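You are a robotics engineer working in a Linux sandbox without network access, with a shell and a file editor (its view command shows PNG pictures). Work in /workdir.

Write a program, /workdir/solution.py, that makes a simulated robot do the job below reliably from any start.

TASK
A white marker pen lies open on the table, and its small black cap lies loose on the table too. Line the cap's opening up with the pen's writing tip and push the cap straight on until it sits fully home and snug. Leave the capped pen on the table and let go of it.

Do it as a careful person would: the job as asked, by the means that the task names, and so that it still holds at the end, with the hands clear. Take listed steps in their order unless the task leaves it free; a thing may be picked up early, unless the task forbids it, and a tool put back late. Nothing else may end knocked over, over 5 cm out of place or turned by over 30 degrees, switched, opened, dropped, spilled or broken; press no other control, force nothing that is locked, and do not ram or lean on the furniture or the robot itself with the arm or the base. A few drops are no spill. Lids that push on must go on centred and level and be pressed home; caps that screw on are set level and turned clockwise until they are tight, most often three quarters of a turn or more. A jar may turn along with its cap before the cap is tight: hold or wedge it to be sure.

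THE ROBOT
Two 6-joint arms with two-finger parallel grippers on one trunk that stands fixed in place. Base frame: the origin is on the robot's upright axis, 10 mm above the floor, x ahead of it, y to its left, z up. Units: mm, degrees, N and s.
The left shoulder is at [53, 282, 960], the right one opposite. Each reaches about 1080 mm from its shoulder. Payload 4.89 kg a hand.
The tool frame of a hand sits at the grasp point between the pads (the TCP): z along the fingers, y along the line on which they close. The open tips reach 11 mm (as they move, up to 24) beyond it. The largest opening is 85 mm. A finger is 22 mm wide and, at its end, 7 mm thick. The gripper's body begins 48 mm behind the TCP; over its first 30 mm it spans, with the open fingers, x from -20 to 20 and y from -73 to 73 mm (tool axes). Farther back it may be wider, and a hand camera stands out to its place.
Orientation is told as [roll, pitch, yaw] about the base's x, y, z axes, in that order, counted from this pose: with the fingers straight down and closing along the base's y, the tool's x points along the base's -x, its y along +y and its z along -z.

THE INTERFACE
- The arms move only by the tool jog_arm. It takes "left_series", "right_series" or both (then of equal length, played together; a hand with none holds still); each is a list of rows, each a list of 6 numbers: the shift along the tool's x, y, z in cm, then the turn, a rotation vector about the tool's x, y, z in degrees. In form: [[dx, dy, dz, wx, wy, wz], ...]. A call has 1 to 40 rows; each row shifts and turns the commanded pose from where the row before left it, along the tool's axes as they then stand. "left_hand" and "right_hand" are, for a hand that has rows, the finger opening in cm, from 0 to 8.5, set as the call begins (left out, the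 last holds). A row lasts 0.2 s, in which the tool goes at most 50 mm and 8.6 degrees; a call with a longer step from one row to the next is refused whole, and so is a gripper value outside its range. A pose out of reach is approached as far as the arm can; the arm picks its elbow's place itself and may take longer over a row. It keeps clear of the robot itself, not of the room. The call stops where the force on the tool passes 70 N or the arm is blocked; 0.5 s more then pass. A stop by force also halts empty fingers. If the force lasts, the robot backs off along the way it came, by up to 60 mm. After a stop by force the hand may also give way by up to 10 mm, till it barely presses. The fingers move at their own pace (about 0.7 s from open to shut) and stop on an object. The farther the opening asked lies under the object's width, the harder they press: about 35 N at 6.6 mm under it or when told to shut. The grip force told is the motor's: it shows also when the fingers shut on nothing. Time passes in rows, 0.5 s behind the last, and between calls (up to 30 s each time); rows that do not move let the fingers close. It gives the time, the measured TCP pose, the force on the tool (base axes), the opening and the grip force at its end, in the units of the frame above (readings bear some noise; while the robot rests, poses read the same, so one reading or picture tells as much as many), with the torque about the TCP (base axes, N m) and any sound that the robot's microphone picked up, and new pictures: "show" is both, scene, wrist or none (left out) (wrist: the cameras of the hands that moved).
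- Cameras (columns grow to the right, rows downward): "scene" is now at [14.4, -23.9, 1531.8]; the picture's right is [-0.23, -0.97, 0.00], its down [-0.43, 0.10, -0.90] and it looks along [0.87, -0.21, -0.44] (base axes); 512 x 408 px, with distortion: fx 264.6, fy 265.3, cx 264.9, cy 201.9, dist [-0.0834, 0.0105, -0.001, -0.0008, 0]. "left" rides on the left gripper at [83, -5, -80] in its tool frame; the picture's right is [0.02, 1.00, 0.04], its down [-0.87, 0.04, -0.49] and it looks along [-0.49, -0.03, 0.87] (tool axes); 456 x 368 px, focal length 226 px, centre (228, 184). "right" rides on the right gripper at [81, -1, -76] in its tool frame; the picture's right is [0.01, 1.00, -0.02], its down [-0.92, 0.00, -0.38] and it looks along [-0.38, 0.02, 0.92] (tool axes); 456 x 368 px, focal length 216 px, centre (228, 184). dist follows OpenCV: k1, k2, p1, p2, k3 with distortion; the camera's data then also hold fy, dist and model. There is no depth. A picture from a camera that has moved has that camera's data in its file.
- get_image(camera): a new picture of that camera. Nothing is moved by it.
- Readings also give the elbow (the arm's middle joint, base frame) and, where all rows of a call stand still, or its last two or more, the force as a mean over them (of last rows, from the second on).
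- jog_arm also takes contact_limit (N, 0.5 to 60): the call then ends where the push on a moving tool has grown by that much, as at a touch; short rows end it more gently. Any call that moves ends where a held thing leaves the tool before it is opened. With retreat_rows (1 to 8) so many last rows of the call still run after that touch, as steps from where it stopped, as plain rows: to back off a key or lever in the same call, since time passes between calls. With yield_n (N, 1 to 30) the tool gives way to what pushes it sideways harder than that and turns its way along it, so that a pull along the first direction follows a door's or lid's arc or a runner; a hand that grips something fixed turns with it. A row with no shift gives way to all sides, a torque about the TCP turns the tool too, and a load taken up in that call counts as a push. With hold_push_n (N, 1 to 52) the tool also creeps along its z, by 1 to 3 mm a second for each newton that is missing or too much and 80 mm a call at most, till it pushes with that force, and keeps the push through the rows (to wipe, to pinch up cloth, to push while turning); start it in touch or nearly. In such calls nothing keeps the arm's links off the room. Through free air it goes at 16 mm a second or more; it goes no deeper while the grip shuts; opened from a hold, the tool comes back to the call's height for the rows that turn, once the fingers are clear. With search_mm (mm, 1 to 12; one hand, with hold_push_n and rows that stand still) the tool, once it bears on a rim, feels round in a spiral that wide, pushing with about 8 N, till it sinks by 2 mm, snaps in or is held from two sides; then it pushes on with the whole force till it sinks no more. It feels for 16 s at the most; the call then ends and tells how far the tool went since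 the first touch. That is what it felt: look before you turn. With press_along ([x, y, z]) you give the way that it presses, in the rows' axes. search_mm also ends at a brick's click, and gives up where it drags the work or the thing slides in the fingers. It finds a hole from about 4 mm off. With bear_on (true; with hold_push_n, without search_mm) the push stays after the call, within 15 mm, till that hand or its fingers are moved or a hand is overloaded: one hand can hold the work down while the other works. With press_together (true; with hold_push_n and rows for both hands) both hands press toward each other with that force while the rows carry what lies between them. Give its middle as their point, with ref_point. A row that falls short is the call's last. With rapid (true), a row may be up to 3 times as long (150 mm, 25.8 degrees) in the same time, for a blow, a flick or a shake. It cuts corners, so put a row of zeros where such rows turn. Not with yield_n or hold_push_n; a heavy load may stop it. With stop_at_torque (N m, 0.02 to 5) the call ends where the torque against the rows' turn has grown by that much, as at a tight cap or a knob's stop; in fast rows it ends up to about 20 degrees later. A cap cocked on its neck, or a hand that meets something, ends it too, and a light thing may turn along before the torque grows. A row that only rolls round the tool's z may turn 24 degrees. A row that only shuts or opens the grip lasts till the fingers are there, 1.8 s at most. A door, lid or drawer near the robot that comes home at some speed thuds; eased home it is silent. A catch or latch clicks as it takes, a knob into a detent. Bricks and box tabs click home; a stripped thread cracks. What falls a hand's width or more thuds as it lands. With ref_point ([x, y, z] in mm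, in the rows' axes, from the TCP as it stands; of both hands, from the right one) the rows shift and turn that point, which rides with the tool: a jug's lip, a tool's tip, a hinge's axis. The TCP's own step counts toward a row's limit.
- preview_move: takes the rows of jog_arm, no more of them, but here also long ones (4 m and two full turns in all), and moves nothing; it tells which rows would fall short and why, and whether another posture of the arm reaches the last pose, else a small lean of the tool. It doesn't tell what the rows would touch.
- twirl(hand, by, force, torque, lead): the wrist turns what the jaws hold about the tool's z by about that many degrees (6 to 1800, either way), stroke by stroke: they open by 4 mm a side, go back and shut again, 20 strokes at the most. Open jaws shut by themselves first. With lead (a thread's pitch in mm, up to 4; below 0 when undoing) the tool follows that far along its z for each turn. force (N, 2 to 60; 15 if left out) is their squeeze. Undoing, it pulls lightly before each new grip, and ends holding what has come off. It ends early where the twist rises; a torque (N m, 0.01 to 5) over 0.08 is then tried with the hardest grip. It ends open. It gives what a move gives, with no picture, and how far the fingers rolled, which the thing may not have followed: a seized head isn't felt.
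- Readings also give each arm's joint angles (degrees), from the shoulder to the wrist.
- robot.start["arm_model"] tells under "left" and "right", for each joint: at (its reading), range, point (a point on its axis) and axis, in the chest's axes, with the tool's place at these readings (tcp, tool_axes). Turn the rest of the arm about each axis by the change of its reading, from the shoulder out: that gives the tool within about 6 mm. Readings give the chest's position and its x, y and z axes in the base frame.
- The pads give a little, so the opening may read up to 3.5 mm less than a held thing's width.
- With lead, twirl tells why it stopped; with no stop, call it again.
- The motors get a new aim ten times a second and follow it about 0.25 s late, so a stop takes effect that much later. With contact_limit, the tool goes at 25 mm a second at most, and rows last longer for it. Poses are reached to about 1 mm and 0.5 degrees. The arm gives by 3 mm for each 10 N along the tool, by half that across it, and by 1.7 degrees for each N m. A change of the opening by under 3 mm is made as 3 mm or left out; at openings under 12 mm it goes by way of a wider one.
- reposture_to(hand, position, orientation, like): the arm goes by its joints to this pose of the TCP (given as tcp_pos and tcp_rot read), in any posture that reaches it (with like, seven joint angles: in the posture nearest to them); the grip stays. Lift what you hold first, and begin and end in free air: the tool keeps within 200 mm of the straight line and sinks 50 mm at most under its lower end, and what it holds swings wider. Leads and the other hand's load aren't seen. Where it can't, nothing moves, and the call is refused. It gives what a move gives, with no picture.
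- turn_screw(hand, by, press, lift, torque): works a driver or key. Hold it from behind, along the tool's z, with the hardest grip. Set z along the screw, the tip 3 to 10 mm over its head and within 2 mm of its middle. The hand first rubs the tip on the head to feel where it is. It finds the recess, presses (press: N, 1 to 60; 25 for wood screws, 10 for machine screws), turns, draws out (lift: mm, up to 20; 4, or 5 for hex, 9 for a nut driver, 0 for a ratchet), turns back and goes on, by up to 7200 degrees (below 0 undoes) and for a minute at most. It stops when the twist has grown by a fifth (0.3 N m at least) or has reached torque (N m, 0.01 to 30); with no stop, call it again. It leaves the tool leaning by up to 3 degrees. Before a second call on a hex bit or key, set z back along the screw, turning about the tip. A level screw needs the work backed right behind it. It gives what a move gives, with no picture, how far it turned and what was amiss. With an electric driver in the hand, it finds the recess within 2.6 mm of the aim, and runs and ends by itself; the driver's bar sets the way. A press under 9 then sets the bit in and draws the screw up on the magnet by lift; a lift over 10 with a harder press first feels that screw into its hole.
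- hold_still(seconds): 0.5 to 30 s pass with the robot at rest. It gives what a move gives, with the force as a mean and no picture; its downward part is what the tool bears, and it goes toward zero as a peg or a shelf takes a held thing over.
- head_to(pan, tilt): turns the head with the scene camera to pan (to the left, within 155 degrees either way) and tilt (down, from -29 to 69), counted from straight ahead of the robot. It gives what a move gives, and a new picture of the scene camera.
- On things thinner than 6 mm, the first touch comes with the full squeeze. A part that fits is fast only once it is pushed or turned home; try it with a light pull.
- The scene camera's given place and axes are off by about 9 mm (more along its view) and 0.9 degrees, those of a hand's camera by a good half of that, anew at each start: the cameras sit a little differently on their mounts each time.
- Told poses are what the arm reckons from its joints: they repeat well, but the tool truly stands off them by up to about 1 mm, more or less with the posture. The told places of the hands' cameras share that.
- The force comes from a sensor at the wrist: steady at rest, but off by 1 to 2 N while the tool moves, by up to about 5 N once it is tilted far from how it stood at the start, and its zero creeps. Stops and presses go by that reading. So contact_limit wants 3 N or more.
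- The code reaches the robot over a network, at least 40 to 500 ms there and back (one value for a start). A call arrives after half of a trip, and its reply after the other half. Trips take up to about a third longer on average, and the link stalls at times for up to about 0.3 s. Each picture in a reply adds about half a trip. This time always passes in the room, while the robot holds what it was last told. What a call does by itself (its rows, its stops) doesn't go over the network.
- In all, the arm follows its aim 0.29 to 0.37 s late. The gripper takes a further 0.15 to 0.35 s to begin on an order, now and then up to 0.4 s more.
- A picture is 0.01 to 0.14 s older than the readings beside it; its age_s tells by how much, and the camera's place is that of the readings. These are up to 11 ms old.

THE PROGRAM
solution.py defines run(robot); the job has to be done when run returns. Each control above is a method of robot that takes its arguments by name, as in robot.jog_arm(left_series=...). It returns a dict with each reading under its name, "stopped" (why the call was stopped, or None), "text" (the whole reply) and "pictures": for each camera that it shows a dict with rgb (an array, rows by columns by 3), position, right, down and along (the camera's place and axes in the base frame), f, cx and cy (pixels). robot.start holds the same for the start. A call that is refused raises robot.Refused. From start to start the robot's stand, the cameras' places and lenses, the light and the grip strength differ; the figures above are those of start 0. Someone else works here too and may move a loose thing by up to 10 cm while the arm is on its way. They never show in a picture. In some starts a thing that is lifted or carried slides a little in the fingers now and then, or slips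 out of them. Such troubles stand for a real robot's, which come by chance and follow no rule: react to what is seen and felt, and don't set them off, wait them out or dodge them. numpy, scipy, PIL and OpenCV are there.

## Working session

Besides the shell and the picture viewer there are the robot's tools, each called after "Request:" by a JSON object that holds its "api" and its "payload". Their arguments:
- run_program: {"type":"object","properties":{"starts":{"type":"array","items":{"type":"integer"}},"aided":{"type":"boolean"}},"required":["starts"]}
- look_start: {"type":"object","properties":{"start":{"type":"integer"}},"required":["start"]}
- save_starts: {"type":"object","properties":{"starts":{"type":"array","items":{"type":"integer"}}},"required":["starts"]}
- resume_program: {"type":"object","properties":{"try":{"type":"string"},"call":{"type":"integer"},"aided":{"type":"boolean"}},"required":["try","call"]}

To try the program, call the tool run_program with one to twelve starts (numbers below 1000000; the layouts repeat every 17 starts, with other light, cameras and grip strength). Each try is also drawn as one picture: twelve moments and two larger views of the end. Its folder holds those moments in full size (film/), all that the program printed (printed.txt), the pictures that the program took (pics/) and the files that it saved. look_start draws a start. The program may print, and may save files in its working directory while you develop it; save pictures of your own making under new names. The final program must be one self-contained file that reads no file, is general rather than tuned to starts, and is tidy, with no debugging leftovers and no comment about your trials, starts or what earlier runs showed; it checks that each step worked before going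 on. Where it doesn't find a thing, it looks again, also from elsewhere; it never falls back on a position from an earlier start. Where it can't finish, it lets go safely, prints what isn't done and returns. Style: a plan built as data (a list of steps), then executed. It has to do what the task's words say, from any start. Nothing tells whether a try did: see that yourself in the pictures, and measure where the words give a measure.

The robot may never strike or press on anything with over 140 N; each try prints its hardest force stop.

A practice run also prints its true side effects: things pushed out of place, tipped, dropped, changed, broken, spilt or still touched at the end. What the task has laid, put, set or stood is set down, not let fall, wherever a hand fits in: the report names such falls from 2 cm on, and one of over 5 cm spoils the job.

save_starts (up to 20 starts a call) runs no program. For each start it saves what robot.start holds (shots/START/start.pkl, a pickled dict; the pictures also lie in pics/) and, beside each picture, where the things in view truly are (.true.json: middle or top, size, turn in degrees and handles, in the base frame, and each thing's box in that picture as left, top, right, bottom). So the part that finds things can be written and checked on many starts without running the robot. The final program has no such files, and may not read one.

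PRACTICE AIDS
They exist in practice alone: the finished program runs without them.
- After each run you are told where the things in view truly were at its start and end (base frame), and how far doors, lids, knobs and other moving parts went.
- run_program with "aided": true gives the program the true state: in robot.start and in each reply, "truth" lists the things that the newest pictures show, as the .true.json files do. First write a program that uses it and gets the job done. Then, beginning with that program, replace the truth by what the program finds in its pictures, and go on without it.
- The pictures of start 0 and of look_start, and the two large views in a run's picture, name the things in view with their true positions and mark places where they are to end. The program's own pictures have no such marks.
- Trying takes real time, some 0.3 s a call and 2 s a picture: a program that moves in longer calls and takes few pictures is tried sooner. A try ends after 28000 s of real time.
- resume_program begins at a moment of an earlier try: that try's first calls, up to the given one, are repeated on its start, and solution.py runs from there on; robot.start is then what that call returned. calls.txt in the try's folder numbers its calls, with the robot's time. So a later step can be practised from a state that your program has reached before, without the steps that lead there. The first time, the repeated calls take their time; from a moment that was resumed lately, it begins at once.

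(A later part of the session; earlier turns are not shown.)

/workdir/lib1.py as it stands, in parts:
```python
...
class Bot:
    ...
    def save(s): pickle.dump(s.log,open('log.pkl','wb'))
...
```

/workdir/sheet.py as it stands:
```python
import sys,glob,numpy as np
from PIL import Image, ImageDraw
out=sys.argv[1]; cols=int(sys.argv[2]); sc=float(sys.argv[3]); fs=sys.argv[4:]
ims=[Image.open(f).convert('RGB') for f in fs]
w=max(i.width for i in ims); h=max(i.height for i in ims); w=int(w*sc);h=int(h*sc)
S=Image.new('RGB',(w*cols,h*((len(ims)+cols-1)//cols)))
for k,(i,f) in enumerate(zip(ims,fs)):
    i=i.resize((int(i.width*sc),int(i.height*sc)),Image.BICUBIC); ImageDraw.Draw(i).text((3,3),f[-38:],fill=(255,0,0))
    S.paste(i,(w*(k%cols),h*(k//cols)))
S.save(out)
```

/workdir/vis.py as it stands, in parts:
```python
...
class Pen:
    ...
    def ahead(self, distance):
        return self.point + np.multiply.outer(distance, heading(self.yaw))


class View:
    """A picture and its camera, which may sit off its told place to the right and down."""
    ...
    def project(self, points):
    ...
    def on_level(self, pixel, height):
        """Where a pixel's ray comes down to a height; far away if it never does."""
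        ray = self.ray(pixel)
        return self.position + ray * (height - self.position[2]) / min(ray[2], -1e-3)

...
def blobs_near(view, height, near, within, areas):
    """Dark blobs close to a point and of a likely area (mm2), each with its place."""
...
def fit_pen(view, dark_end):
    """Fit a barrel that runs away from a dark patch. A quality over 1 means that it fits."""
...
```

```bash
cd /workdir && cut -c1-230 runs/010_start0/out.txt | sed 's/array//g; s/np.float64//g' | awk 'NR<125' | cut -c1-200
```

```text
== find the pen and the cap
1 2.2 jog l [639.5, 270.1, 1092.5] [-0.1, -28.0, -20.0] F [-1.5, 0.4, -0.1] g 85.0 0.1   pen [894, 56, 798] y-95 t90 cap [812, -149, 810] y-159 t0 D221.1
2 None get l None None F None g None None  ['taken'] pen [894, 56, 798] y-95 t90 cap [812, -149, 810] y-159 t0 D221.1
3 4.9 jog r [640.2, -270.0, 1088.7] [-0.2, -28.1, 20.0] F [-0.4, 0.8, -0.7] g 85.0 0.2   pen [894, 56, 798] y-95 t90 cap [812, -149, 810] y-159 t0 D221.1
4 None get r None None F None g None None  ['taken'] pen [894, 56, 798] y-95 t90 cap [812, -149, 810] y-159 t0 D221.1
5 6.8 hea r [640.2, -270.0, 1088.8] [-0.2, -28.1, 20.0] F [-0.3, 0.7, -0.7] g 85.0 0.0   pen [894, 56, 798] y-95 t90 cap [812, -149, 810] y-159 t0 D221.1
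   -> 795.7412424014092 Pen(point=([938.3,  51.5, 803.7]), yaw=(-5.151457404916897), capped=False, quality=3.5714285373687744) Cap(point=([ 809.8, -145.2,  815.7]), yaw=(-89.08806711163793), upright=T
== feel the table's height
6 11.8 jog r [803.9, -49.2, 891.2] [0.2, -14.6, 0.3] F [-0.1, 0.3, -0.6] g 0.0 19.4   pen [894, 56, 798] y-95 t90 cap [812, -149, 810] y-159 t0 D221.1
7 13.4 jog r [803.9, -50.3, 891.3] [0.2, -15.2, -0.2] F [0.1, 0.5, -0.6] g 0.0 19.5   pen [894, 56, 798] y-95 t90 cap [812, -149, 810] y-159 t0 D221.1
8 22.4 jog r [804.4, -50.5, 815.8] [0.2, -15.1, -0.2] F [-0.4, 0.4, 0.0] g 0.0 19.5 L ['stopped in row 40 (rig'] pen [894, 56, 798] y-95 t90 cap [812, -149, 810] y-159 t0 D221.1
9 23.7 jog r [804.4, -50.5, 815.8] [0.2, -15.1, -0.2] F [-0.4, 0.4, 0.3] g 0.0 19.3 L ['stopped in row 3 (righ'] pen [894, 56, 798] y-95 t90 cap [812, -149, 810] y-159 t0 D221.1
10 25.6 jog r [804.7, -50.4, 886.0] [0.2, -15.2, -0.2] F [-0.4, 0.3, -0.9] g 0.0 19.4   pen [894, 56, 798] y-95 t90 cap [812, -149, 810] y-159 t0 D221.1
11 28.8 jog r [639.4, -268.6, 1088.5] [-0.2, -28.0, 19.9] F [-0.3, 1.1, -0.6] g 85.0 0.0   pen [894, 56, 798] y-95 t90 cap [812, -149, 810] y-159 t0 D221.1
   -> 789.7632484315812 Pen(point=([938.3,  51.5, 797.8]), yaw=(-5.151457404916897), capped=False, quality=3.5714285373687744) Cap(point=([ 809.8, -145.2,  797.8]), yaw=(-89.08806711163793), upright=T
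== look closely at the pen
12 32.3 jog l [913.6, 68.4, 878.6] [0.1, -12.0, -14.4] F [-0.4, 0.4, 0.2] g 85.0 0.0   pen [894, 56, 798] y-95 t90 cap [812, -149, 810] y-159 t0 D221.1
13 None get l None None F None g None None  ['taken'] pen [894, 56, 798] y-95 t90 cap [812, -149, 810] y-159 t0 D221.1
14 34.3 jog l [908.2, 70.6, 879.5] [0.1, -12.0, -14.9] F [-0.4, 0.4, 0.5] g 85.0 0.0   pen [894, 56, 798] y-95 t90 cap [812, -149, 810] y-159 t0 D221.1
15 None get l None None F None g None None  ['taken'] pen [894, 56, 798] y-95 t90 cap [812, -149, 810] y-159 t0 D221.1
16 37.7 jog l [929.1, 93.6, 874.4] [-0.3, -20.2, -69.2] F [-0.8, 0.1, 0.2] g 85.0 0.1   pen [894, 56, 798] y-95 t90 cap [812, -149, 810] y-159 t0 D221.1
17 None get l None None F None g None None  ['taken'] pen [894, 56, 798] y-95 t90 cap [812, -149, 810] y-159 t0 D221.1
18 42.7 jog l [896.9, 36.4, 874.3] [-0.2, -20.1, 40.5] F [0.3, 1.2, 0.1] g 85.0 0.0   pen [894, 56, 798] y-95 t90 cap [812, -149, 810] y-159 t0 D221.1
19 None get l None None F None g None None  ['taken'] pen [894, 56, 798] y-95 t90 cap [812, -149, 810] y-159 t0 D221.1
20 46.0 jog l [908.4, 70.4, 879.2] [0.1, -11.9, -14.6] F [-0.5, -0.1, 0.3] g 85.0 0.1   pen [894, 56, 798] y-95 t90 cap [812, -149, 810] y-159 t0 D221.1
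21 None get l None None F None g None None  ['taken'] pen [894, 56, 798] y-95 t90 cap [812, -149, 810] y-159 t0 D221.1
22 49.8 jog l [640.2, 269.1, 1092.4] [0.1, -28.0, -19.9] F [-1.3, 0.8, -0.2] g 85.0 0.0   pen [894, 56, 798] y-95 t90 cap [812, -149, 810] y-159 t0 D221.1
   -> 789.7632484315812 Pen(point=([933.6,  53.8, 797.8]), yaw=(-4.918318892663677), capped=False, quality=3.5714285373687744) Cap(point=([ 809.8, -145.2,  797.8]), yaw=(-89.08806711163793), upright=T
== look closely at the cap
23 52.5 jog r [797.5, -149.3, 897.1] [-0.1, -12.0, 10.6] F [-0.4, 0.1, -1.0] g 85.0 0.0   pen [894, 56, 798] y-95 t90 cap [812, -149, 810] y-159 t0 D221.1
24 None get r None None F None g None None  ['taken'] pen [894, 56, 798] y-95 t90 cap [812, -149, 810] y-159 t0 D221.1
25 54.5 jog r [799.8, -148.5, 908.7] [-0.1, -12.0, 10.1] F [-0.3, 0.5, -1.0] g 85.0 0.1   pen [894, 56, 798] y-95 t90 cap [812, -149, 810] y-159 t0 D221.1
26 None get r None None F None g None None  ['taken'] pen [894, 56, 798] y-95 t90 cap [812, -149, 810] y-159 t0 D221.1
27 57.9 jog r [792.0, -127.5, 907.2] [0.0, -20.0, -44.7] F [-0.3, -0.3, -1.1] g 85.0 0.0   pen [894, 56, 798] y-95 t90 cap [812, -149, 810] y-159 t0 D221.1
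28 None get r None None F None g None None  ['taken'] pen [894, 56, 798] y-95 t90 cap [812, -149, 810] y-159 t0 D221.1
29 62.9 jog r [803.3, -169.4, 906.2] [0.2, -19.8, 65.0] F [-0.1, 0.9, -0.3] g 85.0 0.1   pen [894, 56, 798] y-95 t90 cap [812, -149, 810] y-159 t0 D221.1
30 None get r None None F None g None None  ['taken'] pen [894, 56, 798] y-95 t90 cap [812, -149, 810] y-159 t0 D221.1
31 66.3 jog r [799.6, -149.1, 908.9] [0.0, -12.1, 10.4] F [0.2, 0.1, -1.0] g 85.0 0.1   pen [894, 56, 798] y-95 t90 cap [812, -149, 810] y-159 t0 D221.1
32 None get r None None F None g None None  ['taken'] pen [894, 56, 798] y-95 t90 cap [812, -149, 810] y-159 t0 D221.1
33 68.3 jog r [800.6, -148.0, 908.8] [0.0, -12.1, 10.4] F [-0.2, -0.1, -0.9] g 85.0 0.1   pen [894, 56, 798] y-95 t90 cap [812, -149, 810] y-159 t0 D221.1
34 None get r None None F None g None None  ['taken'] pen [894, 56, 798] y-95 t90 cap [812, -149, 810] y-159 t0 D221.1
   -> 789.7632484315812 Pen(point=([933.6,  53.8, 797.8]), yaw=(-4.918318892663677), capped=False, quality=3.5714285373687744) Cap(point=([ 812.1, -149. ,  809.8]), yaw=(89.85809766362829), upright=Tr
== lay the cap on its side
35 70.9 jog r [800.7, -148.7, 868.1] [0.3, -35.1, -0.5] F [-0.6, 0.5, -1.3] g 46.0 0.1   pen [894, 56, 798] y-95 t90 cap [812, -149, 810] y-159 t0 D221.1
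36 74.2 jog r [800.5, -148.7, 823.5] [-0.3, -35.0, 0.4] F [-0.5, 0.5, -1.0] g 46.0 0.1 L  pen [894, 56, 798] y-95 t90 cap [812, -149, 810] y-159 t0 D221.1
37 76.3 jog r [800.5, -148.7, 823.5] [-0.3, -35.0, 0.4] F [-0.4, 0.5, -1.3] g 15.6 34.4   pen [894, 56, 798] y-95 t90 cap [812, -148, 810] y-159 t0 D220.2
38 77.8 jog r [800.5, -148.7, 823.5] [-0.3, -35.0, 0.4] F [-0.7, 0.3, -1.1] g 15.6 34.8   pen [894, 56, 798] y-95 t90 cap [812, -148, 810] y-159 t0 D220.2
39 79.5 jog r [800.3, -148.7, 837.4] [-0.3, -35.0, 0.4] F [-0.7, 0.5, -2.4] g 15.6 34.6   pen [894, 56, 798] y-95 t90 cap [812, -148, 824] y-158 t0 D221.4
40 84.6 jog r [800.2, -159.4, 826.3] [-0.1, 55.3, -90.0] F [-0.3, 1.5, 1.2] g 15.6 35.2   pen [894, 56, 798] y-95 t90 cap [800, -146, 815] y-177 t91 D223.4
41 86.1 jog r [800.3, -159.2, 827.7] [-0.1, 54.7, -89.9] F [0.1, 1.2, 1.0] g 15.6 35.2   pen [894, 56, 798] y-95 t90 cap [800, -146, 816] y-178 t91 D223.5
42 88.2 jog r [799.9, -159.5, 817.6] [-0.1, 55.2, -90.5] F [-0.4, 1.4, 1.3] g 15.6 34.9 L  pen [894, 56, 798] y-95 t90 cap [800, -146, 806] y-177 t91 D222.9
43 90.3 jog r [800.0, -159.4, 812.9] [-0.1, 55.2, -90.4] F [-0.4, 1.4, 2.3] g 15.6 34.5 L ['stopped in row 7 (righ'] pen [894, 56, 798] y-95 t90 cap [800, -146, 802] y-177 t91 D222.8
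44 91.8 jog r [800.0, -159.4, 812.9] [-0.1, 55.2, -90.4] F [0.1, 1.5, 1.7] g 15.6 35.2 L ['stopped in row 3 (righ'] pen [894, 56, 798] y-95 t90 cap [800, -146, 802] y-177 t91 D222.8
45 93.3 jog r [799.9, -159.3, 814.1] [-0.1, 55.2, -90.4] F [-0.2, 1.6, 1.3] g 15.6 35.4   pen [894, 56, 798] y-95 t90 cap [800, -146, 803] y-177 t91 D222.9
46 95.4 jog r [799.9, -159.3, 814.1] [-0.1, 55.2, -90.4] F [-0.4, 1.2, 1.5] g 37.4 0.1   pen [894, 56, 798] y-95 t90 cap [794, -146, 798] y180 t90 D225.4
47 96.9 jog r [799.9, -159.3, 814.1] [-0.1, 55.2, -90.4] F [-0.4, 1.2, 1.4] g 37.4 0.1   pen [894, 56, 798] y-95 t90 cap [794, -146, 798] y180 t90 D225.4
48 98.8 jog r [799.9, -159.4, 858.5] [-0.1, 55.2, -90.5] F [-0.5, 1.3, 0.2] g 37.4 0.0   pen [894, 56, 798] y-95 t90 cap [794, -146, 798] y180 t90 D225.4
49 103.7 jog r [787.4, -154.6, 897.4] [0.0, -12.2, 10.0] F [-0.1, 0.5, -1.0] g 85.0 0.1   pen [894, 56, 798] y-95 t90 cap [794, -146, 798] y180 t90 D225.4
50 None get r None None F None g None None  ['taken'] pen [894, 56, 798] y-95 t90 cap [794, -146, 798] y180 t90 D225.4
   -> 789.7632484315812 Pen(point=([933.6,  53.8, 797.8]), yaw=(-4.918318892663677), capped=False, quality=3.5714285373687744) Cap(point=([ 793.9, -146.2,  797.8]), yaw=(-89.7528489097304), upright=Fa
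== turn the cap's opening to the left
51 108.6 jog r [792.7, -120.4, 867.9] [0.0, -35.2, -89.8] F [-0.6, -0.3, -1.1] g 85.0 0.0   pen [894, 56, 798] y-95 t90 cap [794, -146, 798] y180 t90 D225.4
52 None get r None None F None g None None  ['taken'] pen [894, 56, 798] y-95 t90 cap [794, -146, 798] y180 t90 D225.4
53 115.5 jog r [795.6, -171.4, 868.1] [-0.1, -35.3, 90.4] F [0.1, 1.1, 0.5] g 85.0 0.1   pen [894, 56, 798] y-95 t90 cap [794, -146, 798] y180 t90 D225.4
54 None get r None None F None g None None  ['taken'] pen [894, 56, 798] y-95 t90 cap [794, -146, 798] y180 t90 D225.4
55 119.5 jog r [641.1, -270.0, 1088.1] [-0.3, -27.8, 20.2] F [-0.2, 0.7, -1.4] g 85.0 0.1   pen [894, 56, 798] y-95 t90 cap [794, -146, 798] y180 t90 D225.4
   -> 789.7632484315812 Pen(point=([933.6,  53.8, 797.8]), yaw=(-4.918318892663677), capped=False, quality=3.5714285373687744) Cap(point=([ 793.9, -146.2,  797.8]), yaw=(-89.7528489097304), upright=Fa
== lay the pen with its tip to the opening
56 122.8 jog l [908.6, 70.9, 879.0] [0.2, -12.2, -14.7] F [-0.3, 0.0, 0.8] g 85.0 0.0   pen [894, 56, 798] y-95 t90 cap [794, -146, 798] y180 t90 D225.4
57 None get l None None F None g None None  ['taken'] pen [894, 56, 798] y-95 t90 cap [794, -146, 798] y180 t90 D225.4
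58 125.2 jog l [880.4, 56.2, 843.9] [0.0, -23.7, -5.1] F [-1.1, 0.5, 0.8] g 38.2 0.1   pen [894, 56, 798] y-95 t90 cap [794, -146, 798] y180 t90 D225.4
59 126.7 jog l [880.3, 57.7, 842.7] [0.1, -24.2, -4.6] F [0.0, 0.1, 0.8] g 38.2 0.0   pen [894, 56, 798] y-95 t90 cap [794, -146, 798] y180 t90 D225.4
60 129.4 jog l [879.8, 57.9, 823.0] [0.0, -23.7, -5.1] F [-0.6, 0.0, 1.0] g 38.2 0.0 L  pen [894, 56, 798] y-95 t90 cap [794, -146, 798] y180 t90 D225.4
61 132.2 jog l [879.8, 57.9, 816.1] [0.0, -23.7, -5.1] F [-0.2, 0.4, 1.4] g 38.2 0.2 L ['stopped in row 10 (lef'] pen [894, 56, 798] y-95 t90 cap [794, -146, 798] y180 t90 D225.4
62 133.7 jog l [879.7, 57.9, 816.1] [0.0, -23.7, -5.1] F [-0.5, 0.6, 1.4] g 38.2 0.0 L ['stopped in row 3 (left'] pen [894, 56, 798] y-95 t90 cap [794, -146, 798] y180 t90 D225.4
63 135.2 jog l [879.7, 58.0, 818.1] [0.0, -23.7, -5.1] F [-0.3, 0.8, 0.3] g 38.2 0.1   pen [894, 56, 798] y-95 t90 cap [794, -146, 798] y180 t90 D225.4
64 137.3 jog l [879.6, 58.1, 818.1] [-0.5, -23.8, -4.9] F [-0.5, 0.7, 0.9] g 15.6 34.5   pen [894, 57, 798] y-95 t90 cap [794, -146, 798] y180 t90 D226.3
65 138.9 jog l [879.6, 58.1, 818.1] [-0.5, -23.8, -4.9] F [-0.5, 0.6, 0.7] g 15.6 34.5   pen [894, 57, 798] y-95 t90 cap [794, -146, 798] y180 t90 D226.3
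66 140.6 jog l [879.8, 58.1, 831.6] [-0.5, -23.8, -4.9] F [-0.7, 0.5, -0.5] g 15.6 34.8   pen [894, 57, 812] y-95 t90 cap [794, -146, 798] y180 t90 D226.7
67 144.5 jog l [793.4, -10.3, 830.9] [0.3, -23.7, -90.0] F [-0.9, -0.6, 0.4] g 15.6 35.1   pen [794, -25, 811] y179 t90 cap [794, -146, 798] y180 t90 D121.7
68 146.4 jog l [794.3, -10.6, 822.6] [-0.2, -24.2, -90.2] F [-1.0, -0.5, 0.6] g 15.6 35.0 L  pen [794, -25, 803] y-178 t90 cap [794, -146, 798] y180 t90 D121.1
69 148.7 jog l [794.0, -10.6, 818.2] [-0.2, -24.1, -90.3] F [-0.5, -0.6, 1.8] g 15.6 34.2 L ['stopped in row 8 (left'] pen [794, -25, 798] y-179 t90 cap [794, -146, 798] y180 t90 D121
70 150.2 jog l [794.0, -10.6, 818.1] [-0.2, -24.1, -90.3] F [-0.6, -0.4, 1.8] g 15.6 35.2 L ['stopped in row 3 (left'] pen [794, -25, 798] y-180 t90 cap [794, -146, 798] y180 t90 D121
71 151.8 jog l [794.0, -10.7, 819.2] [-0.2, -24.2, -90.2] F [-0.7, -0.5, 0.1] g 15.6 35.0   pen [794, -25, 799] y-179 t90 cap [794, -146, 798] y180 t90 D121
72 153.8 jog l [794.1, -10.7, 819.3] [-0.2, -24.2, -90.2] F [-0.7, -0.1, 0.5] g 37.4 0.0   pen [794, -25, 798] y180 t90 cap [794, -146, 798] y180 t90 D121
73 155.3 jog l [794.1, -10.7, 819.2] [-0.2, -24.2, -90.2] F [-0.8, -0.4, 0.5] g 37.4 0.1   pen [794, -25, 798] y180 t90 cap [794, -146, 798] y180 t90 D121
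74 157.3 jog l [793.9, -10.5, 863.6] [-0.2, -24.2, -90.3] F [-0.8, -0.2, -0.2] g 37.4 0.0   pen [794, -25, 798] y180 t90 cap [794, -146, 798] y180 t90 D121
75 160.6 jog l [771.8, -37.3, 878.9] [0.2, -11.8, -24.7] F [-0.4, 0.2, 0.6] g 85.0 0.0   pen [794, -25, 798] y180 t90 cap [794, -146, 798] y180 t90 D121
76 None get l None None F None g None None  ['taken'] pen [794, -25, 798] y180 t90 cap [794, -146, 798] y180 t90 D121
   -> 789.7632484315812 Pen(point=([793.2, -59.1, 797.8]), yaw=(-90.16933767593052), capped=False, quality=3.5714285373687744) Cap(point=([ 793.9, -146.2,  797.8]), yaw=(-89.7528489097304), upright=Fa
== hold the pen
77 164.4 jog l [793.4, 4.2, 843.6] [0.1, -15.2, -90.1] F [-0.6, -0.8, 0.3] g 37.8 0.1   pen [794, -25, 798] y180 t90 cap [794, -146, 798] y180 t90 D121
78 165.9 jog l [793.5, 4.5, 842.7] [0.1, -15.2, -90.1] F [-0.9, -0.6, 0.6] g 37.8 0.0   pen [794, -25, 798] y180 t90 cap [794, -146, 798] y180 t90 D121
79 168.6 jog l [793.8, 3.3, 821.7] [0.0, -14.7, -90.1] F [-0.4, -0.4, 0.7] g 37.8 0.0 L  pen [794, -25, 798] y180 t90 cap [794, -146, 798] y180 t90 D121
80 171.0 jog l [794.1, 3.2, 815.8] [0.0, -14.7, -90.1] F [-1.0, -0.6, 1.2] g 37.8 0.0 L ['stopped in row 8 (left'] pen [794, -25, 798] y180 t90 cap [794, -146, 798] y180 t90 D121
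81 172.4 jog l [794.1, 3.2, 815.8] [0.0, -14.7, -90.1] F [-1.0, -0.3, 1.4] g 37.8 0.2 L ['stopped in row 3 (left'] pen [794, -25, 798] y180 t90 cap [794, -146, 798] y180 t90 D121
82 173.9 jog l [793.9, 3.2, 817.6] [0.1, -14.7, -90.1] F [-0.9, -0.6, 0.5] g 37.8 0.1   pen [794, -25, 798] y180 t90 cap [794, -146, 798] y180 t90 D121
83 176.3 jog l [793.9, 3.2, 817.6] [0.0, -14.7, -90.1] F [-0.7, -0.6, 1.1] g 15.6 34.7   pen [794, -25, 798] y180 t90 cap [794, -146, 798] y180 t90 D121
84 177.8 jog l [793.9, 3.2, 817.6] [0.0, -14.7, -90.1] F [-0.7, -0.5, 0.3] g 15.6 35.4   pen [794, -25, 798] y180 t90 cap [794, -146, 798] y180 t90 D121
   -> 789.7632484315812 Pen(point=([793.8, -59.8, 798.4]), yaw=(-90.1), capped=False, quality=3.5714285373687744) Cap(point=([ 793.9, -146.2,  797.8]), yaw=(-89.7528489097304), upright=False, quality=
== take hold of the cap
85 182.7 jog r [792.0, -191.1, 887.2] [-0.1, 22.2, -90.0] F [-0.1, 0.7, 0.3] g 85.0 0.0   pen [794, -25, 798] y180 t90 cap [794, -146, 798] y180 t90 D121
86 None get r None None F None g None None  ['taken'] pen [794, -25, 798] y180 t90 cap [794, -146, 798] y180 t90 D121
87 184.9 jog r [793.0, -152.1, 843.1] [0.3, 21.8, -89.8] F [0.1, 0.2, 0.4] g 38.2 0.0   pen [794, -25, 798] y180 t90 cap [794, -146, 798] y180 t90 D121
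88 186.4 jog r [794.1, -152.1, 843.4] [-0.3, 21.8, -90.0] F [-0.1, 0.6, 0.4] g 38.2 0.0   pen [794, -25, 798] y180 t90 cap [794, -146, 798] y180 t90 D121
89 189.3 jog r [794.1, -152.2, 822.4] [0.1, 22.2, -89.4] F [-0.1, 1.0, 0.5] g 38.2 0.1 L  pen [794, -25, 798] y180 t90 cap [794, -146, 798] y180 t90 D121
90 192.0 jog r [794.2, -152.3, 815.5] [0.0, 22.2, -89.4] F [-0.4, 0.6, 1.3] g 38.2 0.1 L ['stopped in row 10 (rig'] pen [794, -25, 798] y180 t90 cap [794, -146, 798] y180 t90 D121
91 193.5 jog r [793.9, -152.3, 815.5] [0.0, 22.2, -89.4] F [0.0, 0.6, 1.4] g 38.2 0.0 L ['stopped in row 4 (righ'] pen [794, -25, 798] y-180 t90 cap [794, -146, 798] y180 t90 D121
92 195.0 jog r [794.0, -152.2, 817.3] [0.1, 22.2, -89.4] F [-0.3, 0.8, -0.1] g 38.2 0.1   pen [794, -25, 798] y180 t90 cap [794, -146, 798] y180 t90 D121
93 197.1 jog r [794.0, -152.2, 817.3] [0.1, 22.2, -89.4] F [-0.5, 0.6, 0.1] g 15.6 35.3   pen [794, -25, 798] y180 t90 cap [794, -146, 798] y-180 t90 D121
94 198.6 jog r [794.0, -152.2, 817.2] [0.1, 22.2, -89.4] F [-0.3, 0.8, 0.0] g 15.6 35.0   pen [794, -25, 798] y180 t90 cap [794, -146, 798] y-180 t90 D121
   -> 789.7632484315812 Pen(point=([793.8, -59.8, 798.4]), yaw=(-90.1), capped=False, quality=3.5714285373687744) Cap(point=([ 793.9, -146.2,  797.8]), yaw=(-89.7528489097304), upright=False, quality=
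== line the opening up with the tip
95 200.1 jog r [793.9, -152.2, 817.2] [0.1, 22.2, -89.9] F [-0.6, 0.8, 0.1] g 15.6 34.3   pen [794, -25, 798] y180 t90 cap [794, -146, 798] y180 t90 D121
   -> 789.7632484315812 Pen(point=([793.8, -59.8, 798.4]), yaw=(-90.1), capped=False, quality=3.5714285373687744) Cap(point=([ 793.9, -146.2,  797.8]), yaw=(-89.7528489097304), upright=False, quality=
== slide the cap over the tip
96 207.0 jog r [794.1, -84.2, 818.2] [0.1, 21.9, -90.0] F [0.0, -0.2, -0.2] g 15.6 35.2 L ['stopped in row 30 (rig'] pen [794, -23, 799] y-179 t90 cap [794, -78, 799] y180 t90 D55
97 208.6 jog r [794.2, -81.7, 817.6] [0.2, 21.8, -90.1] F [0.3, 0.0, -0.3] g 15.6 35.1 L ['stopped in row 4 (righ'] pen [795, -20, 798] y180 t90 cap [794, -75, 799] y179 t90 D55
98 210.2 jog r [793.8, -80.4, 817.9] [0.2, 22.0, -90.2] F [0.2, -0.4, 0.0] g 15.6 35.1 L ['stopped in row 4 (righ'] pen [795, -19, 799] y179 t90 cap [794, -74, 799] y179 t90 D55
   -> 789.7632484315812 Pen(point=([793.8, -59.8, 798.4]), yaw=(-90.1), capped=False, quality=3.5714285373687744) Cap(point=([ 793.9, -146.2,  797.8]), yaw=(-89.7528489097304), upright=False, quality=
== press the cap home
99 211.6 jog l [794.8, 8.6, 818.4] [-0.1, -14.3, -90.3] F [-0.5, 1.6, 0.7] g 15.6 35.3   pen [795, -20, 799] y179 t90 cap [794, -75, 799] y179 t90 D55
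100 213.1 jog r [794.0, -80.3, 818.0] [0.2, 21.8, -90.3] F [0.1, -3.5, 0.0] g 15.6 35.7   pen [795, -19, 799] y178 t90 cap [794, -74, 799] y179 t90 D55
101 214.6 jog l [795.2, 8.5, 818.3] [-0.1, -14.1, -90.3] F [-0.7, 4.6, 0.4] g 15.6 35.2   pen [795, -20, 799] y178 t90 cap [794, -75, 799] y179 t90 D55
```

View /workdir/runs/010_start0/film.png

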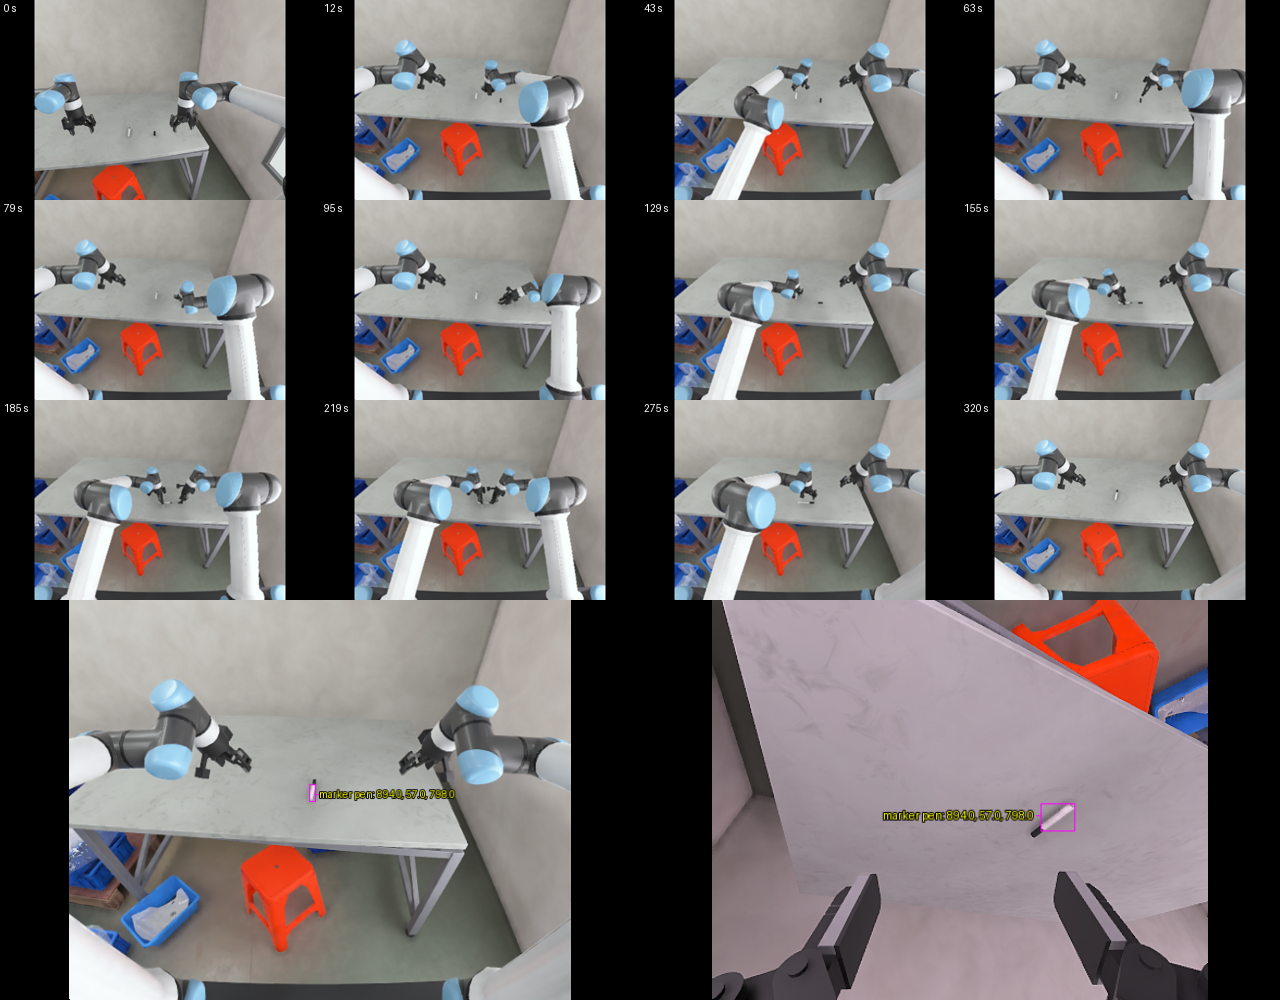

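```bash
cd /workdir && cat > show.py <<'EOF'
import sys,re
# show.py dir from to [width]
L=open(sys.argv[1]+'/out.txt').read().split('\n')
a,b=int(sys.argv[2]),int(sys.argv[3]); n=0
for l in L:
    m=re.match(r'(\d+) ',l)
    if m: n=int(m.group(1))
    if a<=n<=b and ' None get' not in l:
        l=l.replace('array','').replace('np.float64','').replace(', ',' ').replace('  ',' ')
        l=re.sub(r'(\d\.\d)\d+',r'\1',l)
        print(l[:230])
EOF
python show.py runs/010_start4 0 24; ls runs/010_start4/pics | head -30; python show.py runs/010_start0 99 160 | cut -c1-150 | awk 'NR%2==1'
```

```text
== find the pen and the cap
1 2.2 jog l [640.3 269.7 1064.9] [0.0 -28.0 -20.1] F [0.3 1.0 0.2] g 85.0 0.0  pen [862 -24 808] y-97 t90 cap [787 -206 820] y-159 t0 D197.2
3 4.9 jog r [640.2 -270.1 1019.5] [0.1 -28.0 19.9] F [-0.2 -0.3 0.1] g 85.0 0.1  pen [862 -24 808] y-97 t90 cap [787 -206 820] y-159 t0 D197.2
5 7.0 hea r [640.3 -270.2 1019.4] [0.1 -28.0 19.9] F [-0.1 0.1 0.5] g 85.0 0.1  pen [862 -24 808] y-97 t90 cap [787 -206 820] y-159 t0 D197.2
  -> 809.3 Pen(point=([ 332.3 -300.9 817.3]) yaw=(167.5) capped=False quality=3.4) Cap(point=([ 801.1 -209.3 829.3]) yaw=(-84.1) upright=True quality=(3.9)) [0. 0.] [0. 0.] False
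== feel the table's height
6 11.1 jog r [744.2 -160.0 905.2] [-0.3 -14.9 0.3] F [0.2 -0.1 -0.1] g 0.0 19.3  pen [862 -24 808] y-97 t90 cap [787 -206 820] y-159 t0 D197.2
7 20.0 jog r [745.0 -160.1 827.2] [-0.3 -14.9 0.3] F [-0.2 0.2 1.0] g 0.0 19.6 L pen [862 -24 808] y-97 t90 cap [787 -206 820] y-159 t0 D197.2
8 21.3 jog r [744.7 -160.3 826.2] [-0.3 -14.9 0.3] F [-0.5 0.3 1.2] g 0.0 19.2 L ['stopped in row 3 (righ'] pen [862 -24 808] y-97 t90 cap [787 -206 820] y-159 t0 D197.2
9 22.6 jog r [744.7 -160.2 826.2] [-0.3 -14.9 0.3] F [-0.2 0.3 1.7] g 0.0 19.6 L ['stopped in row 3 (righ'] pen [862 -24 808] y-97 t90 cap [787 -206 820] y-159 t0 D197.2
10 24.6 jog r [744.6 -160.2 896.0] [-0.3 -14.9 0.3] F [0.0 0.0 -0.2] g 0.0 19.2  pen [862 -24 808] y-97 t90 cap [787 -206 820] y-159 t0 D197.2
11 26.9 jog r [638.6 -270.9 1018.2] [0.1 -28.4 19.8] F [-0.4 0.6 0.5] g 85.0 0.0  pen [862 -24 808] y-97 t90 cap [787 -206 820] y-159 t0 D197.2
  -> 800.1 Pen(point=([ 332.3 -300.9 808.2]) yaw=(167.5) capped=False quality=3.4) Cap(point=([ 801.1 -209.3 808.2]) yaw=(-84.1) upright=True quality=(3.9)) [0. 0.] [0. 0.] False
== look closely at the pen
12 31.5 jog l [312.8 -278.9 888.2] [-0.1 -11.9 -64.3] F [-0.5 -0.7 0.5] g 85.0 0.1  pen [862 -24 808] y-97 t90 cap [787 -206 820] y-159 t0 D197.2
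14 34.0 jog l [418.0 -235.6 887.9] [0.0 -12.0 -54.1] F [-0.3 -0.1 0.6] g 85.0 0.1  pen [862 -24 808] y-97 t90 cap [787 -206 820] y-159 t0 D197.2
16 35.9 jog l [426.3 -276.9 888.5] [0.0 -12.0 -55.1] F [0.0 0.3 0.3] g 85.0 0.1 ['left hand out of reach approached as far as the arm can: row 2 (row 2: the arm would meet the other arm; shor'] pen [862 -24 808] y-97 t90 cap [787 
18 38.1 jog l [367.4 -231.4 887.7] [0.0 -11.9 -57.6] F [-0.1 -0.6 0.4] g 85.0 0.0  pen [862 -24 808] y-97 t90 cap [787 -206 820] y-159 t0 D197.2
20 40.4 jog l [321.5 -189.8 888.0] [0.0 -12.0 -59.6] F [-0.1 0.3 0.3] g 85.0 0.0  pen [862 -24 808] y-97 t90 cap [787 -206 820] y-159 t0 D197.2
22 42.9 jog l [421.1 -164.7 887.5] [0.1 -12.2 -49.8] F [0.2 -0.2 0.6] g 85.0 0.1  pen [862 -24 808] y-97 t90 cap [787 -206 820] y-159 t0 D197.2
24 45.2 jog l [365.9 -146.6 888.9] [-0.3 -12.0 -52.8] F [0.2 0.0 0.1] g 85.0 0.0  pen [862 -24 808] y-97 t90 cap [787 -206 820] y-159 t0 D197.2
000_left.json
000_left.png
000_right.json
000_right.png
000_scene.json
000_scene.png
002_left.json
002_left.png
004_right.json
004_right.png
006_scene.json
006_scene.png
016_left.json
016_left.png
019_left.json
019_left.png
021_left.json
021_left.png
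023_left.json
023_left.png
026_left.json
026_left.png
028_left.json
028_left.png
030_left.json
030_left.png
033_left.json
033_left.png
038_left.json
038_left.png
99 211.6 jog l [794.8 8.6 818.4] [-0.1 -14.3 -90.3] F [-0.5 1.6 0.7] g 15.6 35.3  pen [795 -20 799] y179 t90 cap [794 -75 799] y179 t90 D55
101 214.6 jog l [795.2 8.5 818.3] [-0.1 -14.1 -90.3] F [-0.7 4.6 0.4] g 15.6 35.2  pen [795 -20 799] y178 t90 cap [794 -75 799] y179 t90 D55
103 217.7 jog l [795.1 8.0 818.4] [-0.1 -14.0 -90.3] F [-1.6 8.5 0.7] g 15.6 34.5  pen [795 -20 799] y177 t90 cap [794 -75 799] y179 t89 D55
105 220.7 jog l [795.3 7.9 818.5] [-0.1 -13.9 -90.3] F [-1.7 10.1 1.2] g 15.6 34.9  pen [795 -20 799] y177 t90 cap [794 -75 799] y179 t89 D55
107 223.7 jog l [795.6 8.0 818.7] [-0.1 -13.8 -90.2] F [-0.7 14.4 1.9] g 15.6 34.8  pen [795 -20 799] y176 t91 cap [795 -75 799] y179 t89 D55
109 226.7 jog l [795.2 8.0 818.7] [-0.1 -13.7 -90.1] F [-0.7 15.6 1.1] g 15.6 34.7  pen [795 -20 799] y176 t91 cap [794 -75 799] y179 t89 D55
111 229.7 jog l [795.5 7.8 818.5] [-0.2 -13.7 -90.2] F [-1.3 18.9 2.0] g 15.6 35.2  pen [795 -20 799] y176 t91 cap [795 -75 799] y179 t89 D55
113 232.8 jog l [795.7 7.5 818.5] [-0.2 -13.4 -90.1] F [-1.7 22.2 2.1] g 15.6 34.5  pen [795 -21 799] y175 t91 cap [795 -75 799] y179 t88 D54
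115 235.8 jog l [796.0 6.6 818.5] [-0.2 -13.4 -90.1] F [-1.4 24.4 1.6] g 15.6 34.8  pen [796 -21 799] y179 t90 cap [795 -75 799] y179 t89 D54
117 238.8 jog l [795.7 8.7 818.1] [-0.2 -13.4 -90.2] F [-2.2 22.6 1.4] g 15.6 34.8  pen [795 -19 799] y180 t90 cap [795 -73 799] y179 t89 D54
119 241.8 jog l [795.1 8.6 818.2] [-0.2 -13.6 -90.1] F [-0.6 16.8 0.8] g 15.6 34.8  pen [795 -19 799] y-179 t90 cap [795 -73 799] y179 t90 D54
121 244.8 jog l [795.1 8.4 817.9] [-0.2 -13.7 -90.2] F [-0.9 12.8 0.9] g 15.6 34.3  pen [795 -20 799] y-178 t90 cap [795 -73 799] y179 t90 D53
123 247.8 jog l [794.8 8.0 817.8] [-0.1 -13.8 -90.3] F [-1.6 9.6 1.4] g 15.6 34.9  pen [795 -20 799] y-177 t90 cap [794 -74 799] y180 t90 D54
125 250.8 jog l [794.5 8.1 817.8] [-0.1 -13.8 -90.3] F [-1.3 7.3 1.0] g 15.6 35.5  pen [794 -20 799] y-177 t90 cap [794 -74 799] y180 t90 D54
127 253.8 jog l [794.6 8.2 818.0] [-0.1 -13.9 -90.2] F [-0.7 4.7 0.6] g 15.6 34.5  pen [794 -20 799] y-177 t89 cap [794 -73 799] y180 t90 D53
  -> 789.7 Pen(point=([793.8 -59.8 798.4]) yaw=(-90.1) capped=False quality=3.5) Cap(point=([ 793.9 -146.2 797.8]) yaw=(-89.7) upright=False quality=(
129 257.2 jog r [794.0 -78.5 818.4] [-0.2 22.0 -90.5] F [-0.1 0.6 -0.4] g 37.4 0.1  pen [794 -21 799] y-174 t89 cap [794 -75 800] y179 t89 D54
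131 260.8 jog l [794.8 6.7 818.5] [0.0 -14.3 -90.3] F [-0.6 -0.4 0.4] g 37.4 0.0  pen [795 -21 798] y-180 t90 cap [795 -75 798] y180 t90 D54
133 264.4 jog r [793.5 -94.0 868.8] [-0.2 22.0 -90.5] F [-0.3 0.7 -0.8] g 37.4 0.1  pen [795 -21 798] y-180 t90 cap [795 -75 798] y180 t90 D54
135 271.5 jog r [639.7 -271.0 1087.1] [0.3 -28.3 20.2] F [-0.3 0.6 -1.9] g 85.0 0.1  pen [795 -21 798] y-180 t90 cap [795 -75 798] y180 t90 D54
== put the capped pen back in its place
138 278.6 jog l [794.3 -6.7 843.2] [-0.3 -24.2 -90.0] F [-1.5 -0.5 -0.2] g 37.4 0.1  pen [795 -21 798] y-180 t90 cap [795 -75 798] y180 t90 D54
140 283.0 jog l [794.7 -7.9 821.8] [-0.2 -24.1 -90.4] F [-1.0 -0.4 0.5] g 37.4 0.2 L pen [795 -21 798] y-180 t90 cap [795 -75 798] y180 t90 D54
142 286.9 jog l [794.8 -7.7 816.2] [-0.1 -24.1 -90.4] F [-1.2 -0.7 1.6] g 37.4 0.0 L ['stopped in row 3 (left'] pen [795 -21 798] y-180 t90 cap [795 -
144 290.5 jog l [794.8 -7.8 818.4] [-0.2 -24.1 -90.4] F [-1.4 -0.1 0.6] g 15.6 34.5  pen [795 -21 798] y-180 t90 cap [794 -75 798] y180 t90 D54
146 293.7 jog l [794.7 -7.9 832.2] [-0.1 -24.1 -90.4] F [-1.1 -0.3 -0.2] g 15.6 35.0  pen [794 -21 812] y180 t90 cap [794 -75 812] y180 t90 D54
148 299.2 jog l [880.9 57.9 830.9] [-0.1 -24.3 -4.7] F [-0.8 -0.3 0.2] g 15.6 34.7  pen [895 57 811] y-93 t90 cap [948 53 811] y-95 t90 D53.2
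150 303.2 jog l [879.9 57.8 818.5] [0.4 -23.9 -4.9] F [-1.1 0.1 1.4] g 15.6 35.0 L ['stopped in row 7 (left'] pen [894 57 798] y-95 t90 cap [947 53 79
152 306.3 jog l [879.9 57.8 818.5] [0.4 -23.8 -4.9] F [-1.4 0.1 0.8] g 15.6 34.7  pen [894 57 799] y-96 t90 cap [947 53 798] y-95 t90 D53.2
154 309.7 jog l [879.9 57.8 818.5] [0.4 -23.8 -5.4] F [-1.1 0.2 0.3] g 37.4 0.0  pen [894 57 798] y-95 t90 cap [947 53 798] y-95 t90 D53.2
156 313.5 jog l [902.7 70.0 879.5] [-0.3 -12.1 -14.5] F [-0.6 0.2 0.3] g 85.0 0.2  pen [894 57 798] y-95 t90 cap [947 53 798] y-95 t90 D53.2
== take the hands away
159 317.0 jog l [902.7 69.9 879.6] [-0.3 -12.1 -14.5] F [-0.6 0.2 -0.2] g 85.0 0.0  pen [894 57 798] y-95 t90 cap [947 53 798] y-95 t90 D53.2
  -> 789.7 Pen(point=([927.2 53.6 797.8]) yaw=(-5.2) capped=True quality=3.5) Cap(point=([ 793.9 -146.2 797.8]) yaw=(-89.7) upright=False quality=(3.5
```

```bash
cd /workdir && cat > t2.py <<'EOF'
import pickle
from vis import *
from PIL import Image, ImageDraw
L=pickle.load(open('runs/010_start4/log.pkl','rb'))
ims=[]
for i,k in((2,'left'),(4,'right'),(5,'scene')):
    p=L[i]['pictures'][k]; v=View(p); im=Image.fromarray(np.uint8(p['rgb'])); d=ImageDraw.Draw(im)
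    for b,pt in blobs_near(v,817,np.array([801,-209,0]),500,(25,1600)):
        f=fit_pen(v,pt)
        if f.quality>1:
            print(k,f.point.round(),round(f.yaw),round(f.quality,2),b.area,round(b.clutter,2))
            a=v.project(f.ahead(np.array([0,-95]))); d.ellipse([*(a[0]-5),*(a[0]+5)],outline=(0,255,0)); d.ellipse([*(a[1]-2),*(a[1]+2)],outline=(0,255,0))
    im.save(f'my/t_{k}.png')
EOF
python t2.py; python sheet.py my/s2.png 3 1 my/t_left.png my/t_right.png my/t_scene.png
```

```text
left [875. -12. 817.] -6 2.61 10 0.15
left [875. -12. 817.] -6 2.61 13 0.15
left [1073. -256.  817.] 111 1.05 6 0.43
left [875. -12. 817.] -6 2.61 15 0.15
left [874. -12. 817.] -6 2.61 29 0.14
right [879. -40. 817.] -6 3.19 15 0.12
right [879. -40. 817.] -6 3.19 16 0.12
right [879. -40. 817.] -6 3.19 20 0.12
right [870. -39. 817.] -8 2.0 11 0.27
right [879. -40. 817.] -6 3.19 24 0.12
scene [ 803. -689.  817.] 149 1.17 4 0.36
scene [ 476. -512.  817.] -65 1.28 77 0.5
scene [ 336. -284.  817.] 173 1.06 6 0.12
scene [ 367. -365.  817.] 119 1.56 4 0.15
scene [ 332. -301.  817.] 168 3.47 112 0.21
scene [ 380. -313.  817.] 168 1.78 8 0.24
```

View /workdir/my/s2.png

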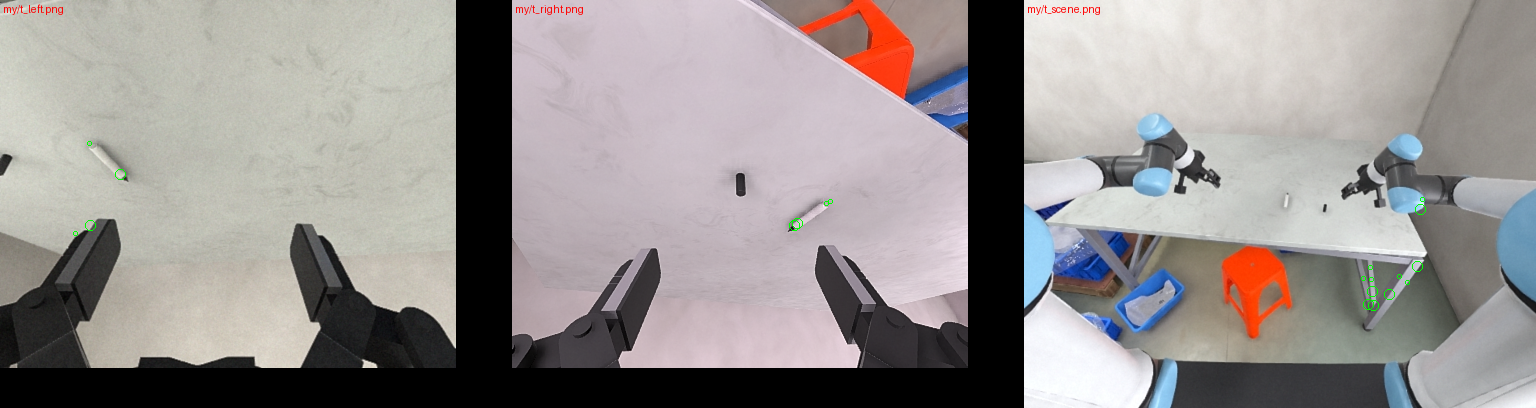

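```bash
cd /workdir && cat > t3.py <<'EOF'
import pickle
from vis import *
np.set_printoptions(precision=0,suppress=True,linewidth=200)
L=pickle.load(open('runs/010_start4/log.pkl','rb'))
v=View(L[5]['pictures']['scene'])
for px in((402,272),(416,300),(432,330)): print('wall foot',v.on_level(np.array(px,float),-10))
for px in((402,253),(345,145),(25,222)): print('table corner',v.on_level(np.array(px,float),800))
L=pickle.load(open('runs/010_start0/log.pkl','rb'))
M=L[0]['arm_model']['right']; print(M if not isinstance(M,dict) else {k:(str(x)[:300]) for k,x in M.items()})
EOF
python t3.py; python sheet.py my/s3.png 4 0.7 $(for i in 0 1 2 3 4 5 6 7 8 9 10 11 12 13 14 15; do ls shots/$i/pics/*scene.png; done)
```

```text
wall foot [  984. -1174.   -10.]
wall foot [  750. -1159.   -10.]
wall foot [  548. -1151.   -10.]
table corner [ 552. -593.  800.]
table corner [1577. -678.  800.]
table corner [ 730. 1112.  800.]
{'at': '[4.23, -4.96, 0.0, 102.75, 97.76, 90.0, 4.23]', 'range': '[[-170.0, 170.0], [-95.0, 112.0], [0.0, 0.0], [2.0, 164.0], [-66.0, 273.0], [-170.0, 170.0], [-175.0, 175.0]]', 'point': '[[60.0, -420.0, 0.0], [49.8, -282.4, 0.0], [49.8, -282.4, 0.0], [22.8, -415.7, 423.4], [410.2, -387.1, 370.3], [400.8, -260.4, 370.3], [500.5, -253.1, 270.3]]', 'axis': '[[0.0, 0.0, 1.0], [-0.0738, 0.9973, 0.0], [0.0, 0.0, 0.0], [-0.0738, 0.9973, 0.0], [0.0738, -0.9973, 0.0], [-0.9973, -0.0738, 0.0004], [-0.0004, 0.0, -1.0]]', 'slides': '[False, False, False, False, False, False, False]', 'tcp': '[500.4, -253.1, 128.2]', 'tool_axes': '[[-1.0, 0.0, 0.0004], [0.0, 1.0, 0.0], [-0.0004, 0.0, -1.0]]'}
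```

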